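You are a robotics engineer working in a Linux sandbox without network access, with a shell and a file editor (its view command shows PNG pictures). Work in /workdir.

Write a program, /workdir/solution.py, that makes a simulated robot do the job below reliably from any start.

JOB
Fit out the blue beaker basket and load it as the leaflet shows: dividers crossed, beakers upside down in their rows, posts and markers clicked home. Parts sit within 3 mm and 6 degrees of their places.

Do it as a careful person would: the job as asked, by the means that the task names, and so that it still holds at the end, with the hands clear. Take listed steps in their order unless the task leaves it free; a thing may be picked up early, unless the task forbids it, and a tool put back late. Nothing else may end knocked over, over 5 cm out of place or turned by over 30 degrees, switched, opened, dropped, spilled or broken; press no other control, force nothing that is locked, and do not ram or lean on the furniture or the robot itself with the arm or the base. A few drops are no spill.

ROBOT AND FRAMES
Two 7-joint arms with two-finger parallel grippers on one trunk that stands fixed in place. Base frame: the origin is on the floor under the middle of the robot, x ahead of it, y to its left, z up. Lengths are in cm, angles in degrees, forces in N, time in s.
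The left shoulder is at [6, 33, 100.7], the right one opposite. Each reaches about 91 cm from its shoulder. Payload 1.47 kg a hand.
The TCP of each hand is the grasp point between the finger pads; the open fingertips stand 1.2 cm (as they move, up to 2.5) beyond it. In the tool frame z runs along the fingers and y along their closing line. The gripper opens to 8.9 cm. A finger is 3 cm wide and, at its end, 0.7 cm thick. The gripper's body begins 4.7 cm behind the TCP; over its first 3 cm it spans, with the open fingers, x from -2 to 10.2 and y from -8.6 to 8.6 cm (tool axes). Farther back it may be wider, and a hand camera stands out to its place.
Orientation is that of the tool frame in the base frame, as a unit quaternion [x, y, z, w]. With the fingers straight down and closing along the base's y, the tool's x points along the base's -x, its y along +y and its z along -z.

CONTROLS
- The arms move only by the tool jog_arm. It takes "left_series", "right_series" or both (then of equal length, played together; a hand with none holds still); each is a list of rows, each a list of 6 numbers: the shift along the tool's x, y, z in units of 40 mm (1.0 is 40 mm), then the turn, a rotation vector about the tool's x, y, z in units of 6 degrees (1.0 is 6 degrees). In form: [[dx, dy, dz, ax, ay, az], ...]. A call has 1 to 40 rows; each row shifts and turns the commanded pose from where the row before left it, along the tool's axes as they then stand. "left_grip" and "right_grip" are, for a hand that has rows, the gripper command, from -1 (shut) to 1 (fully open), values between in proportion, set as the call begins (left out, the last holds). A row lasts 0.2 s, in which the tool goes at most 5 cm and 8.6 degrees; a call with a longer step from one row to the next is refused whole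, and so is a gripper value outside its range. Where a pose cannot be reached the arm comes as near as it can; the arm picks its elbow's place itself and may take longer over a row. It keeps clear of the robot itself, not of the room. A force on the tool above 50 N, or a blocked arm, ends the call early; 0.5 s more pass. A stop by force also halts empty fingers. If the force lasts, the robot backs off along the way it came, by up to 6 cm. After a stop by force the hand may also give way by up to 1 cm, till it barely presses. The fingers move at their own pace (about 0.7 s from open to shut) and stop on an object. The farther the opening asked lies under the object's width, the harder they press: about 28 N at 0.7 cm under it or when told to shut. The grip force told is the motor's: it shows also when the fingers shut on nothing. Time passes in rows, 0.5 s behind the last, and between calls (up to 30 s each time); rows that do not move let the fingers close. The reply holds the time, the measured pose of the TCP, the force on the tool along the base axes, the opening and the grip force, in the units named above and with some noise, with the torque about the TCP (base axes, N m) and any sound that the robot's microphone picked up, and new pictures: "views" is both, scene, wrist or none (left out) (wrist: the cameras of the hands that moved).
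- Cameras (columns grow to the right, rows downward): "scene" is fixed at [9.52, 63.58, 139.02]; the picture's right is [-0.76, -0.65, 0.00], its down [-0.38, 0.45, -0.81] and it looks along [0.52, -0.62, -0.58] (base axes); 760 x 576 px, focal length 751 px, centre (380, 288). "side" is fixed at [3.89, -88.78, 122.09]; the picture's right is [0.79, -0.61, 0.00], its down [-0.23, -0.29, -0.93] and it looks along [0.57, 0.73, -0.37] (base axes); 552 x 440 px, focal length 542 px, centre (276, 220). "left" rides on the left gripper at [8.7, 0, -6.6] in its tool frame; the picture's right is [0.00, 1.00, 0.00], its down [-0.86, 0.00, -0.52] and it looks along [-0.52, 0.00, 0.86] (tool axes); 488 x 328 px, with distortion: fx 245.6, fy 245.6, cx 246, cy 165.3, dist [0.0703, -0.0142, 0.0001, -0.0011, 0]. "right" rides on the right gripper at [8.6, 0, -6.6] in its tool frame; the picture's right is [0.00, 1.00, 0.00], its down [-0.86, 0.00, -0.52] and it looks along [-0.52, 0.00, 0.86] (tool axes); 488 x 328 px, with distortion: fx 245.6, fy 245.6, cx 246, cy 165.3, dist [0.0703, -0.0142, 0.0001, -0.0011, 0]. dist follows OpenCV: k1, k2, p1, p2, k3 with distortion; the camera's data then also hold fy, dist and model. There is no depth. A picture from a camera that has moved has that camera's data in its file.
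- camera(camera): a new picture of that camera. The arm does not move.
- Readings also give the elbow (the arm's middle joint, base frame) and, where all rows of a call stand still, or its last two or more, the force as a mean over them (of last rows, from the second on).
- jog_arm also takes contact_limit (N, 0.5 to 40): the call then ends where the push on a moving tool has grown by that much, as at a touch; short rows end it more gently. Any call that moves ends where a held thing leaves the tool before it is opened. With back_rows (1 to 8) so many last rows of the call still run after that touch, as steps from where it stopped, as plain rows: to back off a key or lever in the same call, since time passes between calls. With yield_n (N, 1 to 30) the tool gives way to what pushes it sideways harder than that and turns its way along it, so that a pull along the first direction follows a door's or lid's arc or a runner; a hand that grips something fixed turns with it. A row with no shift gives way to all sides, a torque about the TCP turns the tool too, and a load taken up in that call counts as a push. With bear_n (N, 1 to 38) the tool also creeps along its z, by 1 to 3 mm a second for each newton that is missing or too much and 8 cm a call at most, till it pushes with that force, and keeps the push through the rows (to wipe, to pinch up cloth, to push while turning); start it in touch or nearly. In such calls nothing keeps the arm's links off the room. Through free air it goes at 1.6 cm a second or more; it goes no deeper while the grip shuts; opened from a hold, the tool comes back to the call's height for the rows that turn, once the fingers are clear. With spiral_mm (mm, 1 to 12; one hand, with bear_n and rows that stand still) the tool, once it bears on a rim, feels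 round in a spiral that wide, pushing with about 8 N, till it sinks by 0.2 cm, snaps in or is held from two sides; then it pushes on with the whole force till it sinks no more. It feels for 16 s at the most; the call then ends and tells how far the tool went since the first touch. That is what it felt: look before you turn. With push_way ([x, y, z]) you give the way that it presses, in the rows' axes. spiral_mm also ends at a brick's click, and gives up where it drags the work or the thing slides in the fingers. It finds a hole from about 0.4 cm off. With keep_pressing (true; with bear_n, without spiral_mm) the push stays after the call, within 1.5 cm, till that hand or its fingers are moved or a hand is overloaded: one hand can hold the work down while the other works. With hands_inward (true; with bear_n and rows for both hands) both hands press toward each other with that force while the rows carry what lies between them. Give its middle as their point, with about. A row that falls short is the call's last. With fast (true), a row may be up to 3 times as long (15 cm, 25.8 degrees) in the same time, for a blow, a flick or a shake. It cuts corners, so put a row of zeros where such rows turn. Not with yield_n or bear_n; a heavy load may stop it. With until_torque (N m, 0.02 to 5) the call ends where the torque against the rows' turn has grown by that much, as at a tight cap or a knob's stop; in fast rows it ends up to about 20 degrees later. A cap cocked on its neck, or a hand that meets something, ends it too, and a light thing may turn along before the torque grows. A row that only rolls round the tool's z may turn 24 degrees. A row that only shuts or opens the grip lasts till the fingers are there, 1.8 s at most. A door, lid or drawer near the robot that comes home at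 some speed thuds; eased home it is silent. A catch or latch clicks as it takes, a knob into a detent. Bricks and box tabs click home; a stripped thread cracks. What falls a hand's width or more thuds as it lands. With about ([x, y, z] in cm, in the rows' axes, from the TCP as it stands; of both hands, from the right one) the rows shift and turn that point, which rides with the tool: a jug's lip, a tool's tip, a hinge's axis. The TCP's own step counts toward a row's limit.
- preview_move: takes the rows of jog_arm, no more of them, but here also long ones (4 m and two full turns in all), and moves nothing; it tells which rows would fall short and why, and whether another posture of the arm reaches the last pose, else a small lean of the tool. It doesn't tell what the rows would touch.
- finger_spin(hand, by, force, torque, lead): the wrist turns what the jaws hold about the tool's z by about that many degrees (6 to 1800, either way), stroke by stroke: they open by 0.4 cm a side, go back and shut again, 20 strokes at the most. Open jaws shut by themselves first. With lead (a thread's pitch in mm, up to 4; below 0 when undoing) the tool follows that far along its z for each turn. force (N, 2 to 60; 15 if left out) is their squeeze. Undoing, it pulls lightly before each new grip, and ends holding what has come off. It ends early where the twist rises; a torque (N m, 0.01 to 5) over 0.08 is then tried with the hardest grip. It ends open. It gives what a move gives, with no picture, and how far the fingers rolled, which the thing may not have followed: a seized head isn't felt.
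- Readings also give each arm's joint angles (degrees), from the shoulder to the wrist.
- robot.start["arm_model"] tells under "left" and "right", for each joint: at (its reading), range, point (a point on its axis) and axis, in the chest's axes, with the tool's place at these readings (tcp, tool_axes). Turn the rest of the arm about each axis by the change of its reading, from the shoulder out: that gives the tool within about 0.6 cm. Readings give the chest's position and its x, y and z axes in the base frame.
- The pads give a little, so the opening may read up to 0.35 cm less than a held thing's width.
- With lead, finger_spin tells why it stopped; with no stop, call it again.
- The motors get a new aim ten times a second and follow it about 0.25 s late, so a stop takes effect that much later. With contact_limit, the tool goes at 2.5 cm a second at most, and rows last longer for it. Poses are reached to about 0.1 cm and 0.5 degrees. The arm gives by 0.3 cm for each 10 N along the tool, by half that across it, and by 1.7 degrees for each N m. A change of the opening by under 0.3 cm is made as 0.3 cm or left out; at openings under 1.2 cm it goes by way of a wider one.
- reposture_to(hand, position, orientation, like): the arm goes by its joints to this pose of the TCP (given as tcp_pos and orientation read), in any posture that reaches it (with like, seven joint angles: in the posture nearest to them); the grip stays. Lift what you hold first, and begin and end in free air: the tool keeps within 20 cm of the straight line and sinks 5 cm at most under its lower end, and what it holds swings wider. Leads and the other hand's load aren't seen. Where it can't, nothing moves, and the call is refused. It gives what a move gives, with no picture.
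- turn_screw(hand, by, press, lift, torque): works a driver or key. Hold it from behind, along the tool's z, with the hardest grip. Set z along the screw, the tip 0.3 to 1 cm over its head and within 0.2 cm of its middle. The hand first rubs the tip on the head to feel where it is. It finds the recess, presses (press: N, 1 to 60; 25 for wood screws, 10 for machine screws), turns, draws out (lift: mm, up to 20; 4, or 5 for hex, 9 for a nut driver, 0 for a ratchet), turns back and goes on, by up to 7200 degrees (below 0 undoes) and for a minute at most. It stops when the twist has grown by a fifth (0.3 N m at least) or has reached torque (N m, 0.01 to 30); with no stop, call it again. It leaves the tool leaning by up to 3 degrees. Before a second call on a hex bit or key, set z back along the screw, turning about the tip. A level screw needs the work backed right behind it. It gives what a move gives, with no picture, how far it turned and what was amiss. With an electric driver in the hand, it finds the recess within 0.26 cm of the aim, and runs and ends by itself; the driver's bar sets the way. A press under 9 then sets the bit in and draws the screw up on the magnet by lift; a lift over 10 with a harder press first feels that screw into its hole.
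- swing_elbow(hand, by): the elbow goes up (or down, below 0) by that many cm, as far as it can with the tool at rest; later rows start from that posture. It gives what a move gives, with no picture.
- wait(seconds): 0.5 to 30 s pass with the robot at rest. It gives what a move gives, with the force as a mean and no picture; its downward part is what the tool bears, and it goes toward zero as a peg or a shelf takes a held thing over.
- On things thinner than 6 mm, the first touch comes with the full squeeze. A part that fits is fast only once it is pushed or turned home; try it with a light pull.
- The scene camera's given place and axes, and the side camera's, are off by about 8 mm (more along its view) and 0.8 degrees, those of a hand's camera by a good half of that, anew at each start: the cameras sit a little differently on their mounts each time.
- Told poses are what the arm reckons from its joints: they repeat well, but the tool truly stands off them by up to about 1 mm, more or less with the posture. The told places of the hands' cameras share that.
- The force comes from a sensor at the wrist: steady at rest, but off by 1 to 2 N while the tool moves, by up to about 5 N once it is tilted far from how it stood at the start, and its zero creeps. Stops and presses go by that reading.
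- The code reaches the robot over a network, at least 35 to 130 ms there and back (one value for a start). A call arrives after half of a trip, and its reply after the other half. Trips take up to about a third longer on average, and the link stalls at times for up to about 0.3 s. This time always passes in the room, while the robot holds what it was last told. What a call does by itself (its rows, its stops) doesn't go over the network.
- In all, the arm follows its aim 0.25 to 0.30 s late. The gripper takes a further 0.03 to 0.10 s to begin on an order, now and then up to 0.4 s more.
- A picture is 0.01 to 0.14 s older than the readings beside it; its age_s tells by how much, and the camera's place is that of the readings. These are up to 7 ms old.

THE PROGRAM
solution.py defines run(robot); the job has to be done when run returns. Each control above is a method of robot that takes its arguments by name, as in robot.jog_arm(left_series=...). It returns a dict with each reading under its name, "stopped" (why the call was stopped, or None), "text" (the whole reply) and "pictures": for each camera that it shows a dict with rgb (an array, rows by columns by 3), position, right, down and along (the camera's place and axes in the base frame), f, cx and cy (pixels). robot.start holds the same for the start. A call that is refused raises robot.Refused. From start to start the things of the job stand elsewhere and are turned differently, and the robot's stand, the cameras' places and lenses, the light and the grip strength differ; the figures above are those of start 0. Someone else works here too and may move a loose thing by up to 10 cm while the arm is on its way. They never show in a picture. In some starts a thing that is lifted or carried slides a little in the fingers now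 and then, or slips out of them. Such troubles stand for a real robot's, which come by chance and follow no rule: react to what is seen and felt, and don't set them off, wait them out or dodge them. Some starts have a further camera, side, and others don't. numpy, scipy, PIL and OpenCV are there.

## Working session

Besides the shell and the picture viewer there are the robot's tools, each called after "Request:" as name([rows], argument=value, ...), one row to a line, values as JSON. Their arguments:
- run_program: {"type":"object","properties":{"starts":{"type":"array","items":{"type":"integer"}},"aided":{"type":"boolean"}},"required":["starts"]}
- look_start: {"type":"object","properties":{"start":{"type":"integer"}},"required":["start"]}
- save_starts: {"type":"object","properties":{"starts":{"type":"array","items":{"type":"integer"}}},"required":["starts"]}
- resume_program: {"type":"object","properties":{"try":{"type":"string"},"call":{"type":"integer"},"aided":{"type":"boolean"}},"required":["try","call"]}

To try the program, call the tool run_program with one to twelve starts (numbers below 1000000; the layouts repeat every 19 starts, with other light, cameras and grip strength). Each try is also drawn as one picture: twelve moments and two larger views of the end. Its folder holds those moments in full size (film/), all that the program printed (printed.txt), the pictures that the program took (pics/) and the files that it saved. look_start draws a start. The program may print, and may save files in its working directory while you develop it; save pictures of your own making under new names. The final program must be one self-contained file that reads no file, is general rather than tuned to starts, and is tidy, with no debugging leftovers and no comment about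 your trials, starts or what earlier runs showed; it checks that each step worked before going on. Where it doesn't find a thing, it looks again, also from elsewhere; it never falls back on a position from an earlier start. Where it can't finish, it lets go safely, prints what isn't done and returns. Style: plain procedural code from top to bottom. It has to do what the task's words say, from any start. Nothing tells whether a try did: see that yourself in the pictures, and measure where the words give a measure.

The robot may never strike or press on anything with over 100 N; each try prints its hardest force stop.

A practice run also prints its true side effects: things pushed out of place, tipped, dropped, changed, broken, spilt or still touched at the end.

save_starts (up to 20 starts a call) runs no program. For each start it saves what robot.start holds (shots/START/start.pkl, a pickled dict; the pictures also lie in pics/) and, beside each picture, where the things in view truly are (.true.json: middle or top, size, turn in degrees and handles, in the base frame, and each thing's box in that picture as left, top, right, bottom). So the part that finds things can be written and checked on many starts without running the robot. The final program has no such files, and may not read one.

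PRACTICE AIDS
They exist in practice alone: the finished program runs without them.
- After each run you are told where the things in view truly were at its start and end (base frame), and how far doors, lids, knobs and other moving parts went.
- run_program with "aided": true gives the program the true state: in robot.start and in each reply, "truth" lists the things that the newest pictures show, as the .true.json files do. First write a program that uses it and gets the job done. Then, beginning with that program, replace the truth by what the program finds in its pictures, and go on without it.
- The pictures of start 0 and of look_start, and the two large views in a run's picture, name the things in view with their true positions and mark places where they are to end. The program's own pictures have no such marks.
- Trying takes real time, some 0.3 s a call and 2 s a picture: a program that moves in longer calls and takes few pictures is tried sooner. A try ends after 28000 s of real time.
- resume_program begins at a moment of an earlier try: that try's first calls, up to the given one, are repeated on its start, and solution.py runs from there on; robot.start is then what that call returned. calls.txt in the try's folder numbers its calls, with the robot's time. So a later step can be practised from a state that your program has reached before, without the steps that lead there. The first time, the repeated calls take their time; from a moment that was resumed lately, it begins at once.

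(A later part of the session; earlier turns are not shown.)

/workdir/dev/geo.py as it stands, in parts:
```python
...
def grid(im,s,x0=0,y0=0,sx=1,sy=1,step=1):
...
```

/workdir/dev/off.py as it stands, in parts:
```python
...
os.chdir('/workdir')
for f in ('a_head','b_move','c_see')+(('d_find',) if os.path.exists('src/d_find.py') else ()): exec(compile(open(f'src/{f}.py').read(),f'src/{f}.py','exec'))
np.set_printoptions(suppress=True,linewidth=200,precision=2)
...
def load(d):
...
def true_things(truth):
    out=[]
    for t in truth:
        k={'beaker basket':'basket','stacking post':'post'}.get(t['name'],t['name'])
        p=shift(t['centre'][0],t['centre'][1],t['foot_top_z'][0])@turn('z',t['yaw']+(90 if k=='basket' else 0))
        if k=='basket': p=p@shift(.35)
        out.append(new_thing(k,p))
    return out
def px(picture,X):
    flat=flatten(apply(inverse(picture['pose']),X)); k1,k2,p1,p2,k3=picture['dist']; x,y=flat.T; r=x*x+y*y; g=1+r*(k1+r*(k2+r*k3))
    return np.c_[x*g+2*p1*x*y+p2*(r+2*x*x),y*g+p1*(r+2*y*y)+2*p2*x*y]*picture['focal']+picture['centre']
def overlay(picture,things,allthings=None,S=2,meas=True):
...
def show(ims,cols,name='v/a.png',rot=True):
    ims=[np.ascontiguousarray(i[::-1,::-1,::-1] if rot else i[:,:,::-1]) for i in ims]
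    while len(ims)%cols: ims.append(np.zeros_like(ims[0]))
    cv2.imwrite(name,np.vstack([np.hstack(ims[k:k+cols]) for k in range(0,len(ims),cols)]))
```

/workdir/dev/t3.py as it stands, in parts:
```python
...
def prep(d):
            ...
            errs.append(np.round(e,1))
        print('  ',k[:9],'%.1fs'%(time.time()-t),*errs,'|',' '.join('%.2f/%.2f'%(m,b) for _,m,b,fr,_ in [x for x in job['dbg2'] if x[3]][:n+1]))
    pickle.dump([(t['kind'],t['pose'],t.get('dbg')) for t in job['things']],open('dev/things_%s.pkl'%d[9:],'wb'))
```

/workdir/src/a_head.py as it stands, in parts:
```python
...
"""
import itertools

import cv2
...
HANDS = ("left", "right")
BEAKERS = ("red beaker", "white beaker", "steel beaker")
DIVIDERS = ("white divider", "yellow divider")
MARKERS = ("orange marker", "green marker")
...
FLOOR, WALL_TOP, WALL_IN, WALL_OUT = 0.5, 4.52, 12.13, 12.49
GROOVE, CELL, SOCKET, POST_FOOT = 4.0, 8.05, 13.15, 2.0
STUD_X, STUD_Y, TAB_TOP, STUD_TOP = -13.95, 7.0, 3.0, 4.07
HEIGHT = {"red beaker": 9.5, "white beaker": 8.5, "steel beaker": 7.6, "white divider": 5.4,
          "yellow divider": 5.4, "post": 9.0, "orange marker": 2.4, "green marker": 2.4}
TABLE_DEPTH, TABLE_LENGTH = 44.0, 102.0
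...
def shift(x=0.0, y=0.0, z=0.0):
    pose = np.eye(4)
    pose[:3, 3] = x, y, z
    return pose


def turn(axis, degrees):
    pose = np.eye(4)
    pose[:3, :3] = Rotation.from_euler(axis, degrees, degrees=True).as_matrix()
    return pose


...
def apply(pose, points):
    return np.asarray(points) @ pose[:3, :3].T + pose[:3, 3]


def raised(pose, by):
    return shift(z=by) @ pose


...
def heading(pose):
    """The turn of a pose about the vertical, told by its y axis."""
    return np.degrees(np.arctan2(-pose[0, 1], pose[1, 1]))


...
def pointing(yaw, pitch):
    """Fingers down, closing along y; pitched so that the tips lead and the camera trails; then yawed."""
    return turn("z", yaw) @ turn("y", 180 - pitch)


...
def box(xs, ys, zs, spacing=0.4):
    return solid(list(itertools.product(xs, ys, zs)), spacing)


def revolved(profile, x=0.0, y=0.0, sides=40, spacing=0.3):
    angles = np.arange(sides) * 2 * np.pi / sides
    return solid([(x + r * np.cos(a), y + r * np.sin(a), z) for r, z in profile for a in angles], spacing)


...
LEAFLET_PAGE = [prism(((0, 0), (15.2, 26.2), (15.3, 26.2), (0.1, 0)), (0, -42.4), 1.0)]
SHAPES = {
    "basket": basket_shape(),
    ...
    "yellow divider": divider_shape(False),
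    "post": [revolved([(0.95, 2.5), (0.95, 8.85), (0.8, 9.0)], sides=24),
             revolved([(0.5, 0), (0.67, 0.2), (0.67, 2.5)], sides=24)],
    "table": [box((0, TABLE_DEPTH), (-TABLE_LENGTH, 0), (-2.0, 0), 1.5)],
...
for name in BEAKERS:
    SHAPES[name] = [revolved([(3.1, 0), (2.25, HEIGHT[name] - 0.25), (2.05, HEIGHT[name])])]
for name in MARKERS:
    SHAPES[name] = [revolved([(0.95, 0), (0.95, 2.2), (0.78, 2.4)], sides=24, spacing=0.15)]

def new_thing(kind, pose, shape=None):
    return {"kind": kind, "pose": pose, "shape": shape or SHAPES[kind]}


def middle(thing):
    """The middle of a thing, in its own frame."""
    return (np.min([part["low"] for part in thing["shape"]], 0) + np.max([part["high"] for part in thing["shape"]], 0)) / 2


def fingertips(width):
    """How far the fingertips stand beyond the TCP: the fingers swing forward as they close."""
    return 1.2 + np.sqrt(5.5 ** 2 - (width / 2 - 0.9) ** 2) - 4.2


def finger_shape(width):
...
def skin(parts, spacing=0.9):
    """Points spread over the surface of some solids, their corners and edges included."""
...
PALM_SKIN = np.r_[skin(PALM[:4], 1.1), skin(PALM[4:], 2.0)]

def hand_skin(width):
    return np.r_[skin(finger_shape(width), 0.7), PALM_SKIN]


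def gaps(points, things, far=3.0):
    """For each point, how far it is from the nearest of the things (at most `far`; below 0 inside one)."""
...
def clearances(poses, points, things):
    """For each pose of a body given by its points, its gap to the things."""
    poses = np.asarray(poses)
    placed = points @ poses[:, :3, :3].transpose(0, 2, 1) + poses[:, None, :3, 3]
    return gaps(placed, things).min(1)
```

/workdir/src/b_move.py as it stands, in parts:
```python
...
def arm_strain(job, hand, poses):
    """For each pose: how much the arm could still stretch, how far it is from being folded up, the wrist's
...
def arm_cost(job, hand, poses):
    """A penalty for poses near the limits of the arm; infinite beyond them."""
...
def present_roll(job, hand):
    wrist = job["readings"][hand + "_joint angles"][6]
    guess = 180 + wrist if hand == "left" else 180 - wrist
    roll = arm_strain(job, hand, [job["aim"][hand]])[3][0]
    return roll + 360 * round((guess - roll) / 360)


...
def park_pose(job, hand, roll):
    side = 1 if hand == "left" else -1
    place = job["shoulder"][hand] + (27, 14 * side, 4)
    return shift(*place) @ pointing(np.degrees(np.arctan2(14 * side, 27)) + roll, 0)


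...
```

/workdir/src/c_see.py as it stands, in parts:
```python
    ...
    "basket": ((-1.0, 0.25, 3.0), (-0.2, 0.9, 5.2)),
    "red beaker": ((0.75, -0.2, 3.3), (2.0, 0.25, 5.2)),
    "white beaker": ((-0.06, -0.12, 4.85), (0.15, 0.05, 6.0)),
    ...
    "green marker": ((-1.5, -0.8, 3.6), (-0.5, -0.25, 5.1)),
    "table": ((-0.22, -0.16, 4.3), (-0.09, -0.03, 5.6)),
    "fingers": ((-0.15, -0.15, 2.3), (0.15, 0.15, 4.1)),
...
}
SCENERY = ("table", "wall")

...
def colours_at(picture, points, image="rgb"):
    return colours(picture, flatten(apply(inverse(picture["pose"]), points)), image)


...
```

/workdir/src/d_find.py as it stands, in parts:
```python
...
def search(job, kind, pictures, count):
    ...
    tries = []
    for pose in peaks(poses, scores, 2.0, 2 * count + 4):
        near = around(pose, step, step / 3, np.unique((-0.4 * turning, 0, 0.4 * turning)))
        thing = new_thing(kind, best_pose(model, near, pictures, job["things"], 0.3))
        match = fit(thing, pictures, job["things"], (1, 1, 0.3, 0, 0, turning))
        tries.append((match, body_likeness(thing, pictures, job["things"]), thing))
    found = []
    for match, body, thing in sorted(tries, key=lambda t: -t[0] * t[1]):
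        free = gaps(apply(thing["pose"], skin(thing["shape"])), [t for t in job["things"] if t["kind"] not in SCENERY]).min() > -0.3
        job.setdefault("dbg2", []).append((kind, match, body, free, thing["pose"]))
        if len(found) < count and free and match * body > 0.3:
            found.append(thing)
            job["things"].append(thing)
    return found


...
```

```bash
cd /workdir && python - <<'EOF'
s=open('src/a_head.py').read()
s=s.replace('''    "post": [revolved([(0.95, 2.5), (0.95, 8.85), (0.8, 9.0)], sides=24),
             revolved([(0.5, 0), (0.67, 0.2), (0.67, 2.5)], sides=24)],''','''    "post": [revolved([(0.91, 2.5), (0.91, 8.9), (0.82, 9.0)], sides=24, spacing=0.2)],''')
s=s.replace('''SHAPES = {''','''POST_PEG = [revolved([(0.5, 0), (0.67, 0.2), (0.67, 2.5)], sides=24, spacing=0.15)]
SHAPES = {''')
s=s.replace("[(3.1, 0), (2.25, HEIGHT[name] - 0.25), (2.05, HEIGHT[name])]","[(3.1, 0), (2.28, HEIGHT[name] - 0.15), (2.16, HEIGHT[name])]")
s=s.replace("[(0.95, 0), (0.95, 2.2), (0.78, 2.4)]","[(0.88, 0), (0.97, 0.12), (0.98, 2.15), (0.8, 2.35)]").replace('"orange marker": 2.4, "green marker": 2.4','"orange marker": 2.35, "green marker": 2.35')
open('src/a_head.py','w').write(s)
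s=open('src/c_see.py').read()
a=s.index('    "red beaker": (('); b=s.index('    "table": ((')
s=s[:a]+'''    "red beaker": ((0.75, -0.25, 3.3), (2.0, 0.15, 5.2)),
    "white beaker": ((-0.06, -0.12, 4.8), (0.12, 0.03, 6.0)),
    "steel beaker": ((-0.2, -0.12, 3.7), (0.3, 0.25, 5.5)),
    "white divider": ((-0.05, -0.35, 4.45), (0.14, 0.03, 6.0)),
    "yellow divider": ((0.07, -2.2, 3.8), (0.24, -0.55, 5.4)),
    "post": ((-0.1, -0.1, 3.0), (0.08, 0.1, 4.3)),
    "orange marker": ((0.33, -1.2, 3.8), (0.75, -0.33, 5.3)),
    "green marker": ((-1.3, -0.8, 3.6), (-0.38, -0.26, 5.1)),
'''+s[b:]
open('src/c_see.py','w').write(s)
EOF
python - <<'EOF'
s=open('/workdir/dev/t3.py').read()
s=s.replace("        print('  ',k[:9]","        if k=='post': errs=[np.round(e-(0,round(e[1]/4.2)*4.2,0),1) for e in errs]\n        if k in DIVIDERS or k in MARKERS or len(F)<n or np.abs(errs).max()>.25: print('  ',k[:9]")
s=s.replace("""' '.join('%.2f/%.2f'%(m,b) for _,m,b,fr,_ in [x for x in job['dbg2'] if x[3]][:n+1]))""","""' '.join('%.2f/%.2f'%(m,b) for _,m,b,fr,_ in [x for x in job['dbg2'] if x[3]][:n+1]))""")
open('/workdir/dev/t3.py','w').write(s)
s=open('/workdir/src/d_find.py').read()
s=s.replace('''free = gaps(apply(thing["pose"], skin(thing["shape"])), [t for t in job["things"] if t["kind"] not in SCENERY]).min() > -0.3''','''inside = apply(thing["pose"], skin(thing["shape"]) * (0.9, 0.5, 0.8) + (0, 0, 0.8))
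        free = gaps(inside, solids + found).min() > (1.0 if turning else 0.0)''')
open('/workdir/src/d_find.py','w').write(s)
EOF
python dev/t3.py 2>&1 | cut -c1-200
```

```text
start11 [0.56 0.58] [-21.83  43.97  -0.11] [  3.04 -15.71  -0.02] [ 24.97 -59.63   0.09] 0.3s
   post 1.7s [-0.   0.1 -0.1] [-0.1  0.1 -0.1] [-0.   0.1 -0.1] [-0.1  0.2 -0.8] | 0.89/0.96 0.84/0.99 0.75/0.97 0.74/0.99 0.45/0.97
   yellow di 1.1s [-0.  -0.   0.1] [-0. -0.  0.] | 0.84/0.94 0.82/0.94
   white div 2.4s [-0.   0.   0.1] [-0.   0.   0.2] | 0.86/0.97 0.84/0.83
   orange ma 0.2s [-19.   40.8  -0.2] | 0.85/0.91
   green mar 0.3s [-10.3  24.7   0.2] | 0.62/0.96 0.15/0.36
start18 [0.54 0.64] [-21.01  43.14   0.03] [  3.8  -16.59   0.26] [ 24.78 -59.75   0.23] 0.2s
   post 1.6s [-0.  -0.1  0. ] [ 0.   0.  -0.5] [ 0.   0.  -0.6] [ 0.  -0.1 -0.6] | 0.82/0.98 0.80/0.96 0.81/0.93 0.72/0.97 0.36/0.93
   yellow di 1.0s [-0. -0. -0.] [-0.  -0.1 -0. ] | 0.88/0.96 0.88/0.95
   white div 3.5s [-0.  0. -0.] [ 0.1 -0.  -0.5] | 0.86/0.90 0.75/0.76
   orange ma 0.2s [-17.8  35.5  -0.2] | 0.77/0.89
   green mar 0.4s [-18.3   5.5   0.1] | 0.80/0.97 0.10/0.18
start1 [0.58 0.65] [-21.67  44.05  -0.22] [  2.65 -16.33  -0.79] [ 24.56 -60.28  -0.57] 0.2s
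   post 1.7s [0. 0. 0.] [ 0.   0.1 -0. ] [ 0.   0.1 -0. ] [-0.   0.1 -0.8] | 0.88/0.98 0.87/0.97 0.87/0.96 0.75/0.99 0.41/0.99
   yellow di 1.2s [-0.1  0.1  0.2] [-0.1 -0.   0.3] | 0.86/0.97 0.79/0.89
   white div 2.5s [-0.   0.   0.3] [-0.1  0.  -0.5] | 0.82/0.84 0.72/0.75
   orange ma 0.3s [-19.    1.9   0.3] | 0.84/0.93
   green mar 0.3s [-20.1  25.3  -0.2] | 0.94/0.99 0.37/0.52
start10 [0.55 0.63] [-21.76  43.81  -0.15] [  3.07 -15.73  -0.08] [ 24.98 -59.48   0.06] 0.2s
   post 1.7s [-0.1  0.1 -0.7] [-0.1  0.2 -0.1] [-0.2  0.1 -0.7] [-0.1  0.2 -0.9] | 0.85/0.98 0.85/0.95 0.84/0.94 0.70/0.96 0.52/0.83
   yellow di 1.2s [-0.   0.1  0.2] [-0.1  0.1  0.1] | 0.81/0.93 0.81/0.92
   white div 4.1s [-0.1  0.   0.2] [-0.1  0.1 -0.4] | 0.81/0.84 0.75/0.68
   orange ma 0.3s [-13.5  20.9   0.6] | 0.82/0.97 0.13/0.21
   green mar 0.4s [-18.1   0.   -0.2] | 0.81/0.97
start12 [0.56 0.65] [-21.83  43.87  -0.09] [  3.15 -15.86  -0.17] [ 25.09 -59.69  -0.07] 0.3s
   red beake 1.4s [-0.  0.  0.] [-0.1 -0.   0.3] [0. 0. 0.] | 0.83/0.98 0.82/0.97 0.81/0.94
   post 1.8s [ 0.1 -0.   0. ] [0.6 0.  0. ] [0.4 0.  0. ] [ 0.1  0.  -0.1] | 0.85/0.99 0.85/0.96 0.82/0.98 0.76/0.94 0.49/0.91
   yellow di 1.3s [-0.   0.1  0.2] [0.  0.2 0.2] | 0.88/0.95 0.81/0.88
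   white div 2.6s [0.  0.1 0.2] [0.  0.1 0.2] | 0.80/0.78 0.80/0.74
   orange ma 0.3s [-20.7  22.8  -0. ] | 0.85/0.96 0.11/0.18
   green mar 0.3s [-14.2 -17.8   0.1] | 0.90/0.94 0.20/0.34
start13 [0.59 0.67] [-21.87  43.96  -0.06] [  2.86 -15.79   0.21] [ 24.78 -59.72   0.26] 0.3s
   post 1.9s [ 0.  -0.1 -0.4] [ 1.3  0.1 -0.5] [ 0.7  0.  -0.4] [-0.  -0.2 -0.4] | 0.84/0.99 0.83/0.97 0.80/0.97 0.68/0.98 0.50/0.88
   yellow di 1.3s [0.  0.  0.2] [ 0.  -0.1  0.1] | 0.87/0.94 0.86/0.95
   white div 3.1s [-0.  -0.   0.2] [-0.1  0.   0.2] | 0.85/0.93 0.82/0.80 0.41/0.65
   orange ma 0.4s [-18.9   4.4   0.1] | 0.80/0.92 0.05/0.09
   green mar 0.3s [-11.1  19.1   0.6] | 0.90/0.99 0.13/0.32
start16 [0.56 0.64] [-21.81  44.02  -0.12] [  2.66 -16.02  -0.05] [ 24.61 -59.98   0.07] 0.3s
   yellow di 1.2s [ 0.  0. -0.] [-0.  -0.   0.1] | 0.90/0.93 0.86/0.90 0.17/0.28
   white div 4.1s [-0.   0.   0.1] [-0.1  0.   0.1] | 0.85/0.99 0.82/0.88
   orange ma 0.4s [-19.7  10.3  -0. ] | 0.86/0.93
   green mar 0.4s [-18.6  20.4   0. ] | 0.85/0.96 0.15/0.25
start17 [0.57 0.65] [-21.82  43.98  -0.11] [  2.77 -15.73   0.25] [ 24.71 -59.66   0.36] 0.5s
   post 2.3s [-0.1 -0.1  0.1] [-0.   0.   0.1] [ 0.  -0.   0.1] [ 0.  -0.  -0.5] | 0.85/0.99 0.84/0.99 0.82/0.97 0.73/0.97 0.54/0.97
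   yellow di 1.4s [-0.1  0.   0.2] [-0.1  0.1  0.2] | 0.86/0.94 0.85/0.93
   white div 2.8s [-0.1  0.1  0.2] [-0.   0.1 -0.4] | 0.83/0.84 0.79/0.70
   orange ma 0.4s [-18.4  20.1   0.2] | 0.69/0.92
   green mar 0.4s [19.2  8.1 -0. ] | 0.91/0.98
start5 [0.56 0.6 ] [-20.32  43.6   -0.17] [  4.25 -16.77  -0.02] [ 24.76 -60.3    0.15] 0.3s
   post 2.2s [ 0.1 -0.   0.2] [-0.   0.   0.2] [-0.2  0.  -0.6] [ 0.2 -0.   0. ] | 0.83/0.99 0.81/0.99 0.82/0.98 0.74/0.98 0.72/0.74
   yellow di 1.6s [-0.1 -0.1  0.3] [-0.1 -0.   0.2] | 0.87/0.94 0.77/0.89
   white div 3.4s [-0.  -0.1  0.3] [-0.  -0.  -0.3] | 0.82/0.82 0.79/0.68
   orange ma 0.4s [-19.   15.2  -0. ] | 0.79/0.92
   green mar 0.4s [-17.8  23.2   0.1] | 0.91/0.98 0.16/0.34
start6 [0.52 0.65] [-23.08  42.96  -0.02] [  1.63 -16.61   0.39] [ 24.73 -59.56   0.41] 0.3s
   post 2.1s [-0.3 -0.1 -0. ] [-0.7 -0.1  0.1] [-0.  -0.1 -0. ] [-0.1 -0.1 -0.6] | 0.89/0.99 0.86/0.99 0.83/0.98 0.70/0.98 0.51/0.90
   yellow di 1.3s [-0.  -0.1  0. ] [ 0. -0. -0.] | 0.86/0.94 0.85/0.94
   white div 3.2s [ 0. -0.  0.] [ 0.   0.  -0.5] | 0.83/0.85 0.72/0.73 0.43/0.91
   orange ma 0.5s [-16.9  20.6   0.6] | 0.87/0.97 0.14/0.20
   green mar 0.4s [-17.7   7.4   0.1] | 0.82/0.92 0.13/0.21
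```

```bash
cd /workdir && cat > dev/t11.py <<'EOF'
exec(open('dev/t3.py').read().split("if __name__")[0])
d='runs/006_start10'
job,pics,T=prep(d); TH=[new_thing(k,p) for k,p,_ in pickle.load(open('dev/things_%s.pkl'%d[9:],'rb'))]
def crop(p,ts,w,h,S):
    c=px(p,np.mean([apply(t['pose'],middle(t)) for t in ts],0)[None])[0]
    im=overlay({**p},ts,TH,S); x,y=int(max(0,c[0]*S-w/2)),int(max(0,c[1]*S-h/2)); o=np.zeros((h,w,3),np.uint8); z=im[y:y+h,x:x+w]; o[:z.shape[0],:z.shape[1]]=z
    return (255*(o/255)**.7).astype(np.uint8)
P=[t for t in TH if t['kind']=='post']; D=[t for t in TH if 'div' in t['kind']]
for t in P: t['pose'][2,3]=74.6
show([crop(pics[8],P,750,520,4),crop(pics[9],P,750,520,5),crop(pics[3],D,750,520,3),crop(pics[4],D,750,520,3)],2)
EOF
python dev/t11.py
```

```text
(no output)
```

View /workdir/v/a.png

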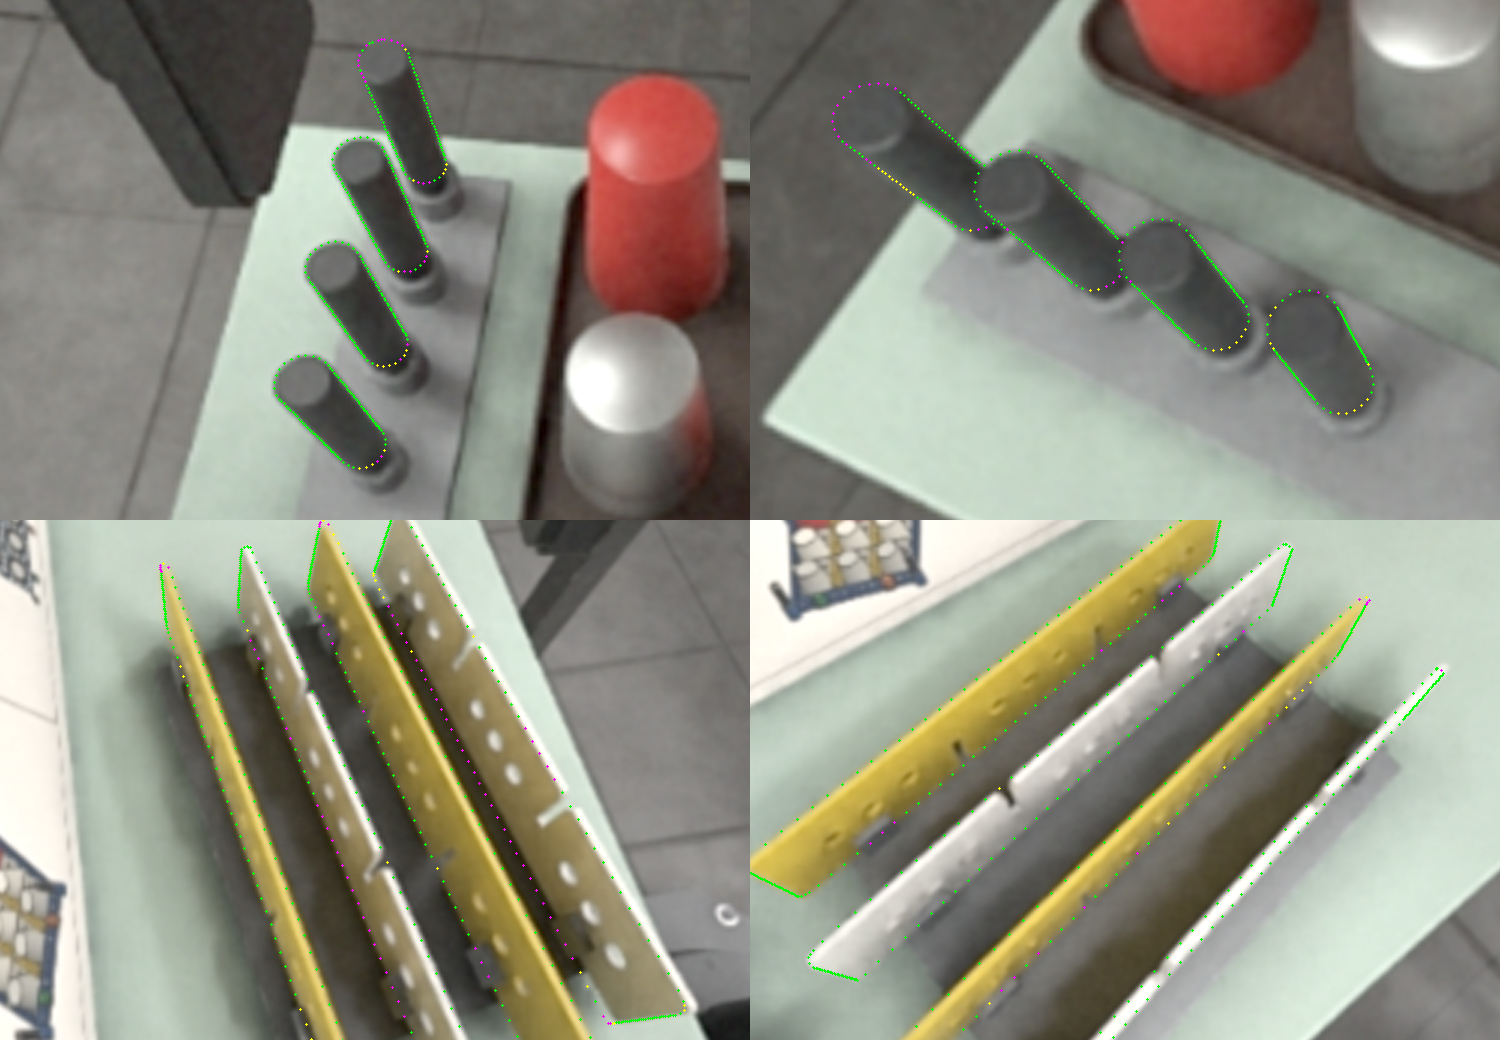

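```bash
cd /workdir && cat > dev/t12.py <<'EOF'
exec(open('dev/t3.py').read().split("if __name__")[0])
sys.path.insert(0,'dev'); from geo import grid
def plane(p,O,w,h,S):
    a,b=np.meshgrid(-w/2+(np.arange(w*S)+.5)/S,-h/2+(np.arange(h*S)+.5)/S)
    im=np.nan_to_num(colours_at(p,apply(O,np.stack([a,b,0*a],-1).reshape(-1,3)))).reshape(a.shape+(3,))
    return grid((255*np.clip(im/255,0,1)**.6).astype(np.uint8),S,-w/2,-h/2,step=2)
job,pics,T=prep('runs/005_start11')
c=np.mean([t['pose'][:3,3] for t in T if 'beaker' in t['kind']],0); c[2]=74
D=[t for t in T if 'div' in t['kind']]; r=D[0]['pose'].copy(); r[:3,3]=np.mean([t['pose'][:3,3] for t in D],0); r[2,3]=74
P=[t for t in T if 'post' in t['kind']]; h=shift(*P[1]['pose'][:2,3],74.6)
ims=[plane(pics[8],shift(*c)@shift(z=1.5),36,34,14),plane(pics[9],shift(*c)@shift(z=1.5),36,34,14),plane(pics[8],h@shift(0,-6),36,34,14),plane(pics[3],r@shift(z=.6),36,34,14),plane(pics[4],r@shift(z=.6),36,34,14),plane(pics[2],h@shift(0,-6),36,34,14)]
show(ims,3,rot=False)
EOF
python dev/t12.py
```

```text
(no output)
```

View /workdir/v/a.png

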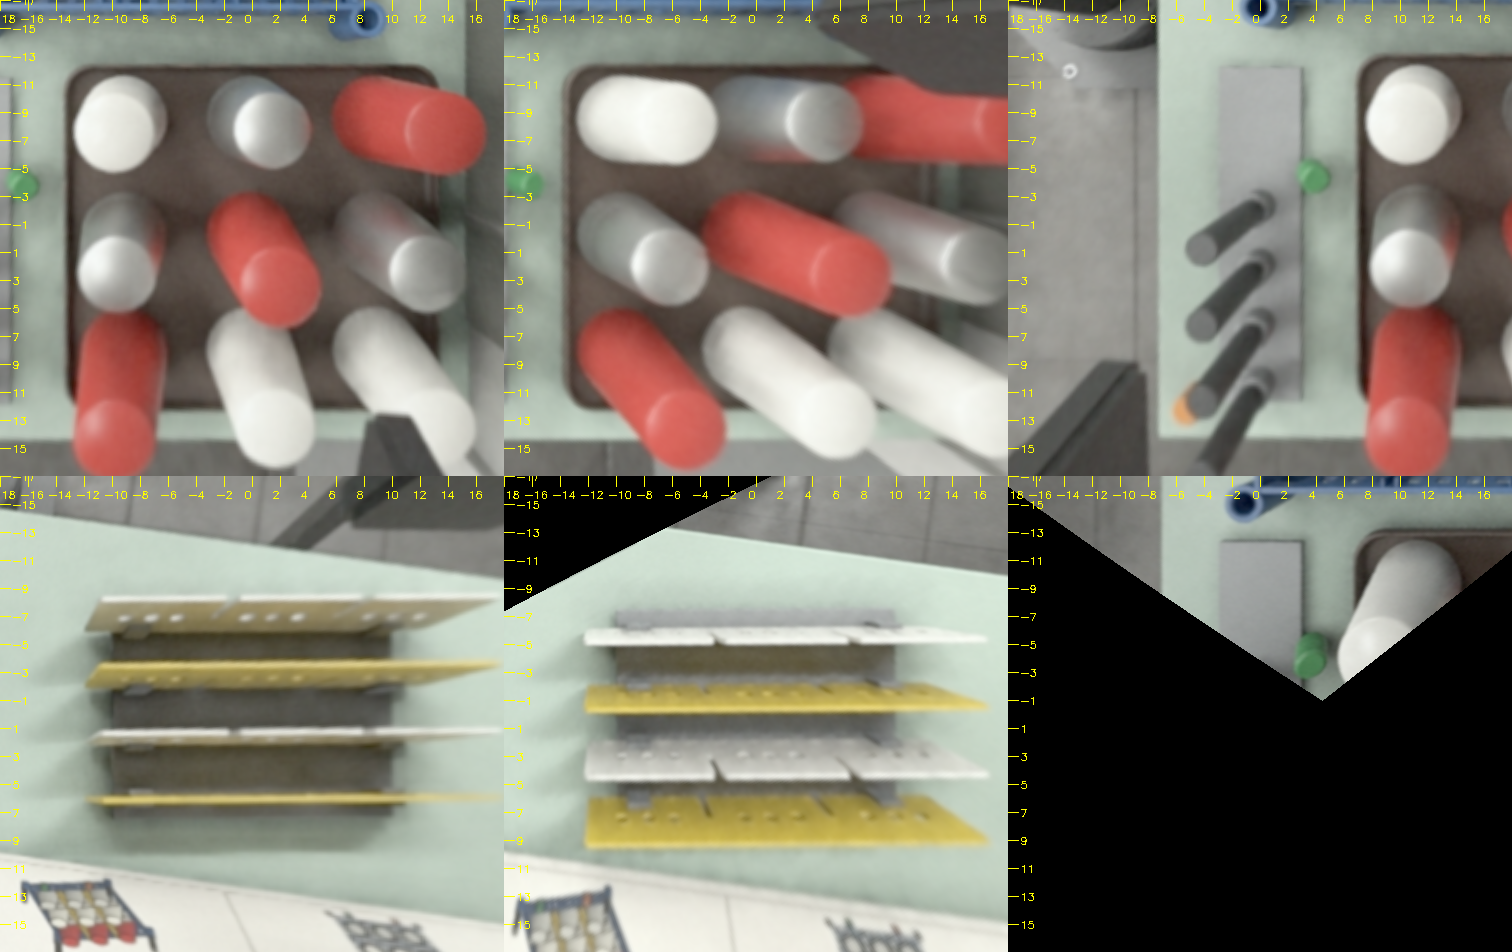

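```bash
cd /workdir && cat > src/e_plan.py <<'EOF'


# ---------------------------------------------------------------- planning grips

def family(kind):
    return kind.split()[-1]


# For each family: how far below the top the fingers take it, how far their tips reach beyond that point,
# its width there, how wide the fingers open for it, and how high it is lifted straight up.
GRIPS = {"divider": (1.2, 1.1, 0.3, 2.2, 7.0), "beaker": (1.3, 1.1, 4.95, 6.6, 11.0),
         "post": (1.2, 1.1, 1.85, 3.5, 9.5), "marker": (0.8, 0.7, 1.95, 3.6, 6.0)}
# What stays behind under a part that is taken away: a piece of the rack, of the tray or of the post holder.
STANDS = {"divider": [box((-10, 10), (-1.8, 1.8), (-0.6, 1.7))], "beaker": [box((-4.3, 4.3), (-4.0, 4.0), (-0.4, 0.9))],
          "post": [box((-3, 3), (-2.1, 2.1), (-0.6, 0)), revolved([(1.1, 0), (1.1, 1.8)], sides=8)]}


def places():
    """What goes where in the basket's frame, in the leaflet's order."""
    wanted = [("white divider", shift(x, 0, FLOOR) @ turn("z", 90)) for x in (GROOVE, -GROOVE)]
    wanted += [("yellow divider", shift(0, y, FLOOR)) for y in (-GROOVE, GROOVE)]
    wanted += [(kind, shift(x, y, FLOOR)) for kind, x in zip(BEAKERS, (CELL, 0, -CELL)) for y in (-CELL, 0, CELL)]
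    wanted += [("post", shift(x, y, POST_FOOT)) for x in (SOCKET, -SOCKET) for y in (-SOCKET, SOCKET)]
    wanted += [(kind, shift(STUD_X, y, TAB_TOP)) for kind, y in zip(MARKERS, (-STUD_Y, STUD_Y))]
    return [{"kind": kind, "pose": pose, "thing": None} for kind, pose in wanted]


def grips(kind):
    """The ways to take a thing by its top, the plainest first: a cost, and the tool's pose in the thing's frame."""
    depth, beyond, width = GRIPS[family(kind)][:3]
    asides = {"divider": (0, -2.0), "marker": (0, -0.35, -0.7, 0.35, 0.7), "post": (0, -0.5, 0.5)}.get(family(kind), (0,))
    shallows = (0, 0.35) if kind in MARKERS else (0,)
    found = []
    for pitch, aside, shallow in itertools.product(range(-40, 61, 5), asides, shallows):
        pose = (shift(aside, 0, HEIGHT[kind] - depth + shallow) @ pointing(0, pitch)
                @ shift(z=beyond - fingertips(width)))
        if clearances([pose], PALM_SKIN, [new_thing(kind, np.eye(4))])[0] > 0.6:
            found.append(((pitch / 28) ** 2 + abs(aside) * 0.7 + 1.5 * shallow, pose))
    return sorted(found, key=lambda grip: grip[0])


def stances(job, hand, kind, pose, grip, things):
    """The ways to turn the hand about a thing at a pose so that it can come down onto it and go up again.
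    Gives the thing's pose turned to suit each, their costs, and the wrist's roll in each."""
    _, _, _, open_width, lift = GRIPS[family(kind)]
    poses = pose @ np.array([turn("z", yaw) for yaw in range(0, 360, 180 if kind in DIVIDERS else 10)])
    tools = poses @ grip
    costs = np.maximum(arm_cost(job, hand, tools), arm_cost(job, hand, raised(tools, lift)))
    points, room = hand_skin(open_width), np.full(len(tools), 9.0)
    for rise in (0, 1.5, 3.5, 6, lift):
        left = np.isfinite(costs) & (room > 0.25)
        if left.any():
            room[left] = np.minimum(room[left], clearances(raised(tools[left], rise), points, things))
    costs = costs + np.where(room > 0.25, 1.5 * np.maximum(1.5 - room, 0) ** 2, np.inf)
    usable = np.isfinite(costs)
    return poses[usable], costs[usable], arm_strain(job, hand, tools)[3][usable]


def plan_move(job, choices, goal, things, hands=HANDS):
    """The best way for one hand to take one of some things and set it down at a goal pose, or None."""
    best, kind = {"cost": np.inf}, choices[0]["kind"]
    for grip_cost, grip in grips(kind):
        for hand in hands if grip_cost < best["cost"] else ():
            ends, end_costs, end_rolls = stances(job, hand, kind, goal, grip, [t for t in things if t not in choices[:1] or len(choices) > 1])
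            for thing in choices if len(ends) and grip_cost + end_costs.min() < best["cost"] else ():
                starts, start_costs, rolls = stances(job, hand, kind, thing["pose"], grip, [t for t in things if t is not thing])
                costs = (grip_cost + (start_costs + np.abs(rolls - present_roll(job, hand)) / 900)[:, None]
                         + end_costs + np.abs(rolls[:, None] - end_rolls) / 400)
                if costs.size and costs.min() < best["cost"]:
                    first, last = np.unravel_index(costs.argmin(), costs.shape)
                    best = {"cost": costs.min(), "hand": hand, "thing": thing, "grip": grip,
                            "start": starts[first], "end": ends[last]}
    return best if np.isfinite(best["cost"]) else None
EOF
sed -i 's/\[t for t in things if t not in choices\[:1\] or len(choices) > 1\]/[t for t in things if t is not choices[0] or len(choices) > 1]/' src/e_plan.py
python - <<'EOF'
s=open('/workdir/src/a_head.py').read()
s=s.replace('''def hand_skin(width):
    return np.r_[skin(finger_shape(width), 0.7), PALM_SKIN]''','''@functools.cache
def hand_skin(width):
    return np.r_[skin(finger_shape(width), 0.7), PALM_SKIN]''').replace("import itertools\n","import functools\nimport itertools\n")
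open('/workdir/src/a_head.py','w').write(s)
s=open('/workdir/src/c_see.py').read()
s=s.replace('"white divider": ((-0.05, -0.35, 4.45)','"white divider": ((-0.05, -0.45, 4.25)').replace('SCENERY = ("table", "wall")','SCENERY = ("table", "wall", "stand")')
open('/workdir/src/c_see.py','w').write(s)
s=open('/workdir/dev/off.py').read()
s=s.replace("""('a_head','b_move','c_see')+(('d_find',) if os.path.exists('src/d_find.py') else ())""","""sorted(x[:-3] for x in os.listdir('src') if x.endswith('.py'))""")
open('/workdir/dev/off.py','w').write(s)
EOF
cat > dev/p1.py <<'EOF'
exec(open('dev/off.py').read())
import json
def world(n):
    s=pickle.load(open(f'shots/{n}/start.pkl','rb')); truth=[]
    for f in glob.glob(f'shots/{n}/pics/*.true.json'):
        j=json.load(open(f)); j=j if isinstance(j,list) else j.get('things',j.get('truth'))
        for t in j:
            if 'centre' in t and not any(t['name']==u['name'] and t['centre']==u['centre'] for u in truth): truth.append(t)
    T=[t for t in true_things([t for t in truth if t['name'] in ('beaker basket','stacking post')+BEAKERS+DIVIDERS])]
    B=[t for t in T if t['kind']=='basket'][0]
    nom=np.round((B['pose'][:2,3]-(2.15,0))/5)*5+(2.15,0)
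    tb=shift(nom[0]-21.85,nom[1]+44,74)
    P=sorted([t for t in T if t['kind']=='post'],key=lambda t:-t['pose'][1,3])
    d=P[0]['pose'][:3,0]*-4.2
    T=[t for t in T if t['kind']!='post']+[new_thing('post',shift(*(P[0]['pose'][:3,3]+k*d))) for k in range(4)]
    T+=[new_thing('table',tb),new_thing('wall',tb),new_thing('leaflet',tb@shift(24.9,-59.7,0))]
    f=f'dev/things_start{n}.pkl'
    if os.path.exists(f): T+=[new_thing(k,p) for k,p,_ in pickle.load(open(f,'rb')) if k in MARKERS]
    job={'readings':dict(s),'things':T,'held':{h:None for h in HANDS}}
    job['shoulder']={h:np.array(s["chest position"]) + s["arm_model"][h]["point"][1] for h in HANDS}
    job['aim']={h:park_pose(job,h,r) for h,r in zip(HANDS,(50,300))}
    job['readings']['left_joint angles']=[0]*6+[-130]; job['readings']['right_joint angles']=[0]*6+[-120]
    return job,B
def desc(job,plan):
    if plan is None: return 'NONE'
    g=plan['grip']; return '%s%d/%d/%d:%.1f'%(plan['hand'][0],round(np.degrees(np.arcsin(g[0,2]))),round(heading(plan['start']@g)),round(heading(plan['end']@g)),plan['cost'])
if __name__=='__main__':
  for n in map(int,sys.argv[1:]):
    job,B=world(n); out=[]; t=time.time()
    for pl in places():
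        ch=[t for t in job['things'] if t['kind']==pl['kind'] and 'done' not in t]
        if not ch: out.append('-'); continue
        goal=B['pose']@pl['pose']; plan=plan_move(job,ch,goal,job['things']); out.append(desc(job,plan))
        th=plan['thing'] if plan else ch[0]
        if family(th['kind']) in STANDS: job['things'].append(new_thing('stand',th['pose'] if th['kind'] in DIVIDERS else shift(*th['pose'][:3,3]),STANDS[family(th['kind'])]))
        th['pose']=goal; th['done']=1
    print(n,B['pose'][:2,3],'%.0fs'%(time.time()-t),' '.join(out[:4]),'|',' '.join(out[4:13]),'|',' '.join(out[13:]),flush=True)
EOF
(python dev/p1.py 11 0 17 12 10 & python dev/p1.py 13 6 5 16 18; wait)
```

```text
13 [52.15 10.  ] 110s r0/-96/-90:0.1 r0/-96/-90:0.1 r0/-96/0:0.3 r0/-96/0:0.2 | l0/90/40:0.0 l0/60/30:0.0 l5/20/10:0.1 l0/70/20:0.3 l0/50/30:0.4 l0/50/20:0.8 l15/80/40:2.2 l-20/150/120:2.6 l-15/120/130:2.4 | l30/-50/-90:1.9 l0/100/70:0.0 l0/80/20:0.0 l0/60/30:0.0 r10/10/0:2.5 l-10/150/180:2.4
11 [67.15  0.  ] 115s r-20/-98/-90:0.8 r0/-98/-90:0.1 r0/-98/0:0.2 r5/-98/0:0.5 | l-30/170/150:1.3 l-20/180/150:0.7 l15/20/0:0.4 l15/10/-10:1.2 l5/30/0:0.6 l20/20/0:1.9 l15/70/40:2.2 l-20/140/120:2.6 l20/20/50:2.7 | NONE l-20/90/160:0.9 l0/70/20:0.0 l0/50/30:0.0 l-10/180/180:3.3 l10/40/0:3.6
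0 [62.15 -5.  ] 23s r0/-85/-90:0.1 r0/-85/-90:0.1 r0/-85/0:0.2 r0/-85/0:0.2 | l-25/160/140:1.0 l20/30/0:0.5 l10/20/0:0.2 r-10/-120/-150:0.8 l0/50/20:0.5 l5/30/0:0.8 l15/70/40:2.2 l-20/140/120:2.6 l-15/130/130:2.3 | r20/120/-60:4.0 l-15/90/140:0.5 l0/70/20:0.0 l0/50/20:0.0 - -
6 [53.35  0.9 ] 87s r0/-86/-90:0.1 r0/-86/-90:0.1 r0/-86/0:0.2 r0/-86/0:0.2 | l5/30/0:0.1 l0/50/10:0.0 l5/20/10:0.1 l0/60/10:0.4 l0/30/10:0.4 l5/30/0:0.6 l15/80/40:2.2 r-20/-110/-120:2.6 l-15/120/130:2.4 | l25/-80/-80:1.4 l5/70/30:0.1 l0/70/20:0.0 l0/40/20:0.0 r10/20/0:1.8 r10/0/0:2.5
17 [62.15 -5.  ] 107s r0/-90/-90:0.1 r0/-90/-90:0.1 r0/-90/0:0.2 r0/-90/0:0.2 | l-25/162/140:1.0 l20/22/0:0.5 l10/22/0:0.2 r-10/-128/-150:0.8 l0/52/20:0.5 l5/32/0:0.6 l15/72/40:2.2 l-20/142/120:2.6 l-15/132/130:2.3 | r20/120/-60:4.0 l-15/100/140:0.5 l0/70/20:0.0 l0/50/20:0.0 l10/20/0:2.2 NONE
5 [55.65 -9.59] 101s r0/-75/-89:0.1 r0/-75/-89:0.2 r0/-75/1:0.2 r0/-75/1:0.1 | l-20/170/141:0.7 l10/20/-9:0.2 l10/30/11:0.2 r0/-20/-49:0.4 l0/40/1:0.4 l5/20/-9:0.6 l15/70/41:2.2 r-20/-110/-119:2.6 l-15/120/131:2.4 | r-15/100/81:0.8 l5/70/1:0.2 l0/70/31:0.1 l0/40/11:0.0 l10/0/1:2.6 l10/10/1:2.5
12 [62.15 -5.  ] 103s r0/-74/-90:0.1 r0/-74/-90:0.1 r0/-74/0:0.2 r0/-74/0:0.1 | l-25/170/140:1.0 l20/30/0:0.5 l15/10/0:0.3 r-10/-130/-150:0.8 l0/50/20:0.5 l10/40/10:0.9 l15/70/40:2.2 l-20/140/120:2.6 l-15/120/130:2.4 | r20/120/-60:4.0 l-15/100/140:0.5 l0/70/20:0.0 l0/50/20:0.0 l10/20/0:2.6 l10/20/0:2.6
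16 [ 52.15 -10.  ] 115s r0/-107/-90:0.1 r0/-107/-90:0.1 r0/-107/0:0.3 r0/-107/0:0.2 | r15/20/-10:0.4 l5/10/-10:0.1 l0/40/10:0.0 r0/-10/-40:0.4 l0/40/0:0.4 l5/20/-10:0.6 l15/70/40:2.2 r-20/-100/-120:2.6 l-15/120/130:2.4 | r30/120/-90:2.2 l0/90/70:0.1 l0/70/20:0.0 l0/30/10:0.0 l10/0/0:2.6 l10/10/0:2.6
10 [62.15 10.  ] 95s l0/98/90:0.2 r0/-82/-90:0.1 r0/-82/0:0.2 l0/98/180:0.3 | l10/40/0:0.2 l5/40/10:0.1 l10/30/10:0.2 l0/50/20:0.4 l0/60/20:0.4 l10/40/10:1.1 l15/70/40:2.2 l-20/150/120:2.6 l15/60/50:2.4 | l30/-60/-70:3.2 l10/80/40:0.2 l0/70/20:0.0 l0/60/40:0.0 l-10/180/180:2.0 r10/0/0:2.8
18 [41.15 -4.2 ] 68s r0/-84/-90:0.2 r-10/-84/-90:0.7 r0/-84/0:0.1 r0/-84/0:0.2 | l0/50/0:0.0 l0/40/10:0.0 r15/0/0:0.3 l0/50/0:0.3 l0/20/0:0.3 l15/40/0:1.4 l15/80/40:2.3 r-20/-110/-120:2.6 l20/40/50:2.6 | r-15/100/80:0.8 r0/-70/-100:0.1 r-5/10/-30:0.0 r10/40/30:0.2 r10/0/0:3.5 r10/10/0:2.5
```

```bash
cd /workdir && cat > dev/p2.py <<'EOF'
exec(open('dev/p1.py').read().split("if __name__")[0])
for n in (11,0):
    job,B=world(n); PL=places()
    T=[t for t in job['things'] if t['kind'] in ('basket','table','wall','leaflet')]+[new_thing(p['kind'],B['pose']@p['pose']) for p in PL[:13]]
    goal=B['pose']@PL[13]['pose']
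    for ow in (3.5,2.7):
      for hand in HANDS:
        rows=[]
        for c,g in grips('post'):
            tools=goal@np.array([turn('z',y) for y in range(0,360,5)])@g
            s0,_,_,roll=arm_strain(job,hand,tools); s1=arm_strain(job,hand,raised(tools,3.5))[0]; s2=arm_strain(job,hand,raised(tools,9.5))[0]
            ok=np.flatnonzero((s1>-.5))
            if not len(ok): continue
            room=np.min([clearances(raised(tools[ok],r),hand_skin(ow),T) for r in (0,1.5,3.5)],0)
            for k,r in zip(ok,room):
                if r>0.1: rows.append((min(r,s1[k]/2),round(np.degrees(np.arcsin(g[0,2]))),round(heading(tools[k])),round(float(g[0,3]+g[0,2]*(fingertips(1.85)-1.1)),1),*np.round([r,s0[k],s1[k],s2[k],roll[k]],1).tolist()))
        rows.sort(reverse=True); print(n,ow,hand,len(rows),'(pitch,yaw,aside,room,stretch0,3.5,9.5,roll)')
        for r in rows[:4]: print('     ',r[1:])
EOF
time python dev/p2.py; python - <<'EOF'
import pickle
for n in range(19):
    s=pickle.load(open(f'/workdir/shots/{n}/start.pkl','rb'))
    import json,glob
    j=json.load(open(glob.glob(f'/workdir/shots/{n}/pics/*scene.true.json')[0]))
    j=j if isinstance(j,list) else j.get('things',j.get('truth'))
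    print(n,[t['centre'][:2] for t in j if t['name']=='beaker basket'],end='; ')
EOF
```

```text
11 3.5 left 4 (pitch,yaw,aside,room,stretch0,3.5,9.5,roll)
      (50, -50, -0.5, 0.1, 1.7, 1.9, 1.7, 336.5)
      (45, -50, -0.5, 0.1, 0.8, 0.8, 0.5, 337.0)
      (40, -50, -0.5, 0.1, -0.4, -0.4, -0.9, 337.5)
      (-40, 130, 0.5, 0.1, -0.4, -0.4, -0.9, 157.5)
11 3.5 right 4 (pitch,yaw,aside,room,stretch0,3.5,9.5,roll)
      (50, -50, -0.5, 0.1, 1.6, 1.6, 1.1, 279.8)
      (45, -50, -0.5, 0.1, 1.3, 1.2, 0.5, 281.0)
      (40, -50, -0.5, 0.1, 1.0, 0.7, -0.0, 282.4)
      (-40, 130, 0.5, 0.1, 1.0, 0.7, -0.0, 102.4)
11 2.7 left 16 (pitch,yaw,aside,room,stretch0,3.5,9.5,roll)
      (50, -50, -0.5, 0.4, 1.7, 1.9, 1.7, 336.5)
      (45, -50, -0.5, 0.4, 0.8, 0.8, 0.5, 337.0)
      (50, -45, -0.5, 0.3, 2.1, 2.3, 2.2, 342.9)
      (45, -45, -0.5, 0.3, 1.1, 1.2, 1.0, 343.3)
11 2.7 right 31 (pitch,yaw,aside,room,stretch0,3.5,9.5,roll)
      (50, -50, -0.5, 0.4, 1.6, 1.6, 1.1, 279.8)
      (45, -50, -0.5, 0.4, 1.3, 1.2, 0.5, 281.0)
      (40, -50, -0.5, 0.3, 1.0, 0.7, -0.0, 282.4)
      (-40, 130, 0.5, 0.3, 1.0, 0.7, -0.0, 102.4)
0 3.5 left 7 (pitch,yaw,aside,room,stretch0,3.5,9.5,roll)
      (-40, 125, 0.5, 0.2, 0.9, 0.9, 0.4, 156.9)
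      (-40, 120, 0.5, 0.4, 0.4, 0.4, -0.1, 150.8)
      (50, -50, -0.5, 0.1, 3.3, 3.6, 3.5, 342.3)
      (45, -50, -0.5, 0.1, 2.4, 2.5, 2.2, 342.7)
0 3.5 right 30 (pitch,yaw,aside,room,stretch0,3.5,9.5,roll)
      (30, -70, -0.5, 0.6, 1.8, 1.4, 0.3, 266.9)
      (25, -70, -0.5, 0.6, 1.8, 1.3, 0.1, 268.5)
      (-40, 110, 0.5, 0.5, 1.7, 1.4, 0.5, 83.9)
      (-40, 115, 0.5, 0.5, 3.2, 3.0, 2.1, 88.8)
0 2.7 left 25 (pitch,yaw,aside,room,stretch0,3.5,9.5,roll)
      (-40, 125, 0.5, 0.4, 0.9, 0.9, 0.4, 156.9)
      (50, -50, -0.5, 0.4, 3.3, 3.6, 3.5, 342.3)
      (45, -50, -0.5, 0.4, 2.4, 2.5, 2.2, 342.7)
      (40, -50, -0.5, 0.3, 1.3, 1.3, 0.8, 343.1)
0 2.7 right 64 (pitch,yaw,aside,room,stretch0,3.5,9.5,roll)
      (25, -70, -0.5, 0.7, 1.8, 1.3, 0.1, 268.5)
      (-40, 115, 0.5, 0.6, 3.2, 3.0, 2.1, 88.8)
      (30, -70, -0.5, 0.6, 1.8, 1.4, 0.3, 266.9)
      (25, -65, -0.5, 0.6, 2.8, 2.4, 1.2, 273.6)
0 [[61.8, -5.0]]; 1 [[56.8, 0.0]]; 2 [[56.8, 5.0]]; 3 [[51.8, 5.0]]; 4 [[51.8, 5.0]]; 5 [[55.3, -9.6]]; 6 [[53.0, 0.9]]; 7 [[61.8, 5.0]]; 8 [[51.8, 5.0]]; 9 [[51.8, 10.0]]; 10 [[61.8, 10.0]]; 11 [[66.8, 0.0]]; 12 [[61.8, -5.0]]; 13 [[51.8, 10.0]]; 14 [[56.8, 0.0]]; 15 [[51.8, 5.0]]; 16 [[51.8, -10.0]]; 17 [[61.8, -5.0]]; 18 [[40.8, -4.2]]; 
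real	0m10.910s
user	0m21.118s
sys	0m0.207s
```

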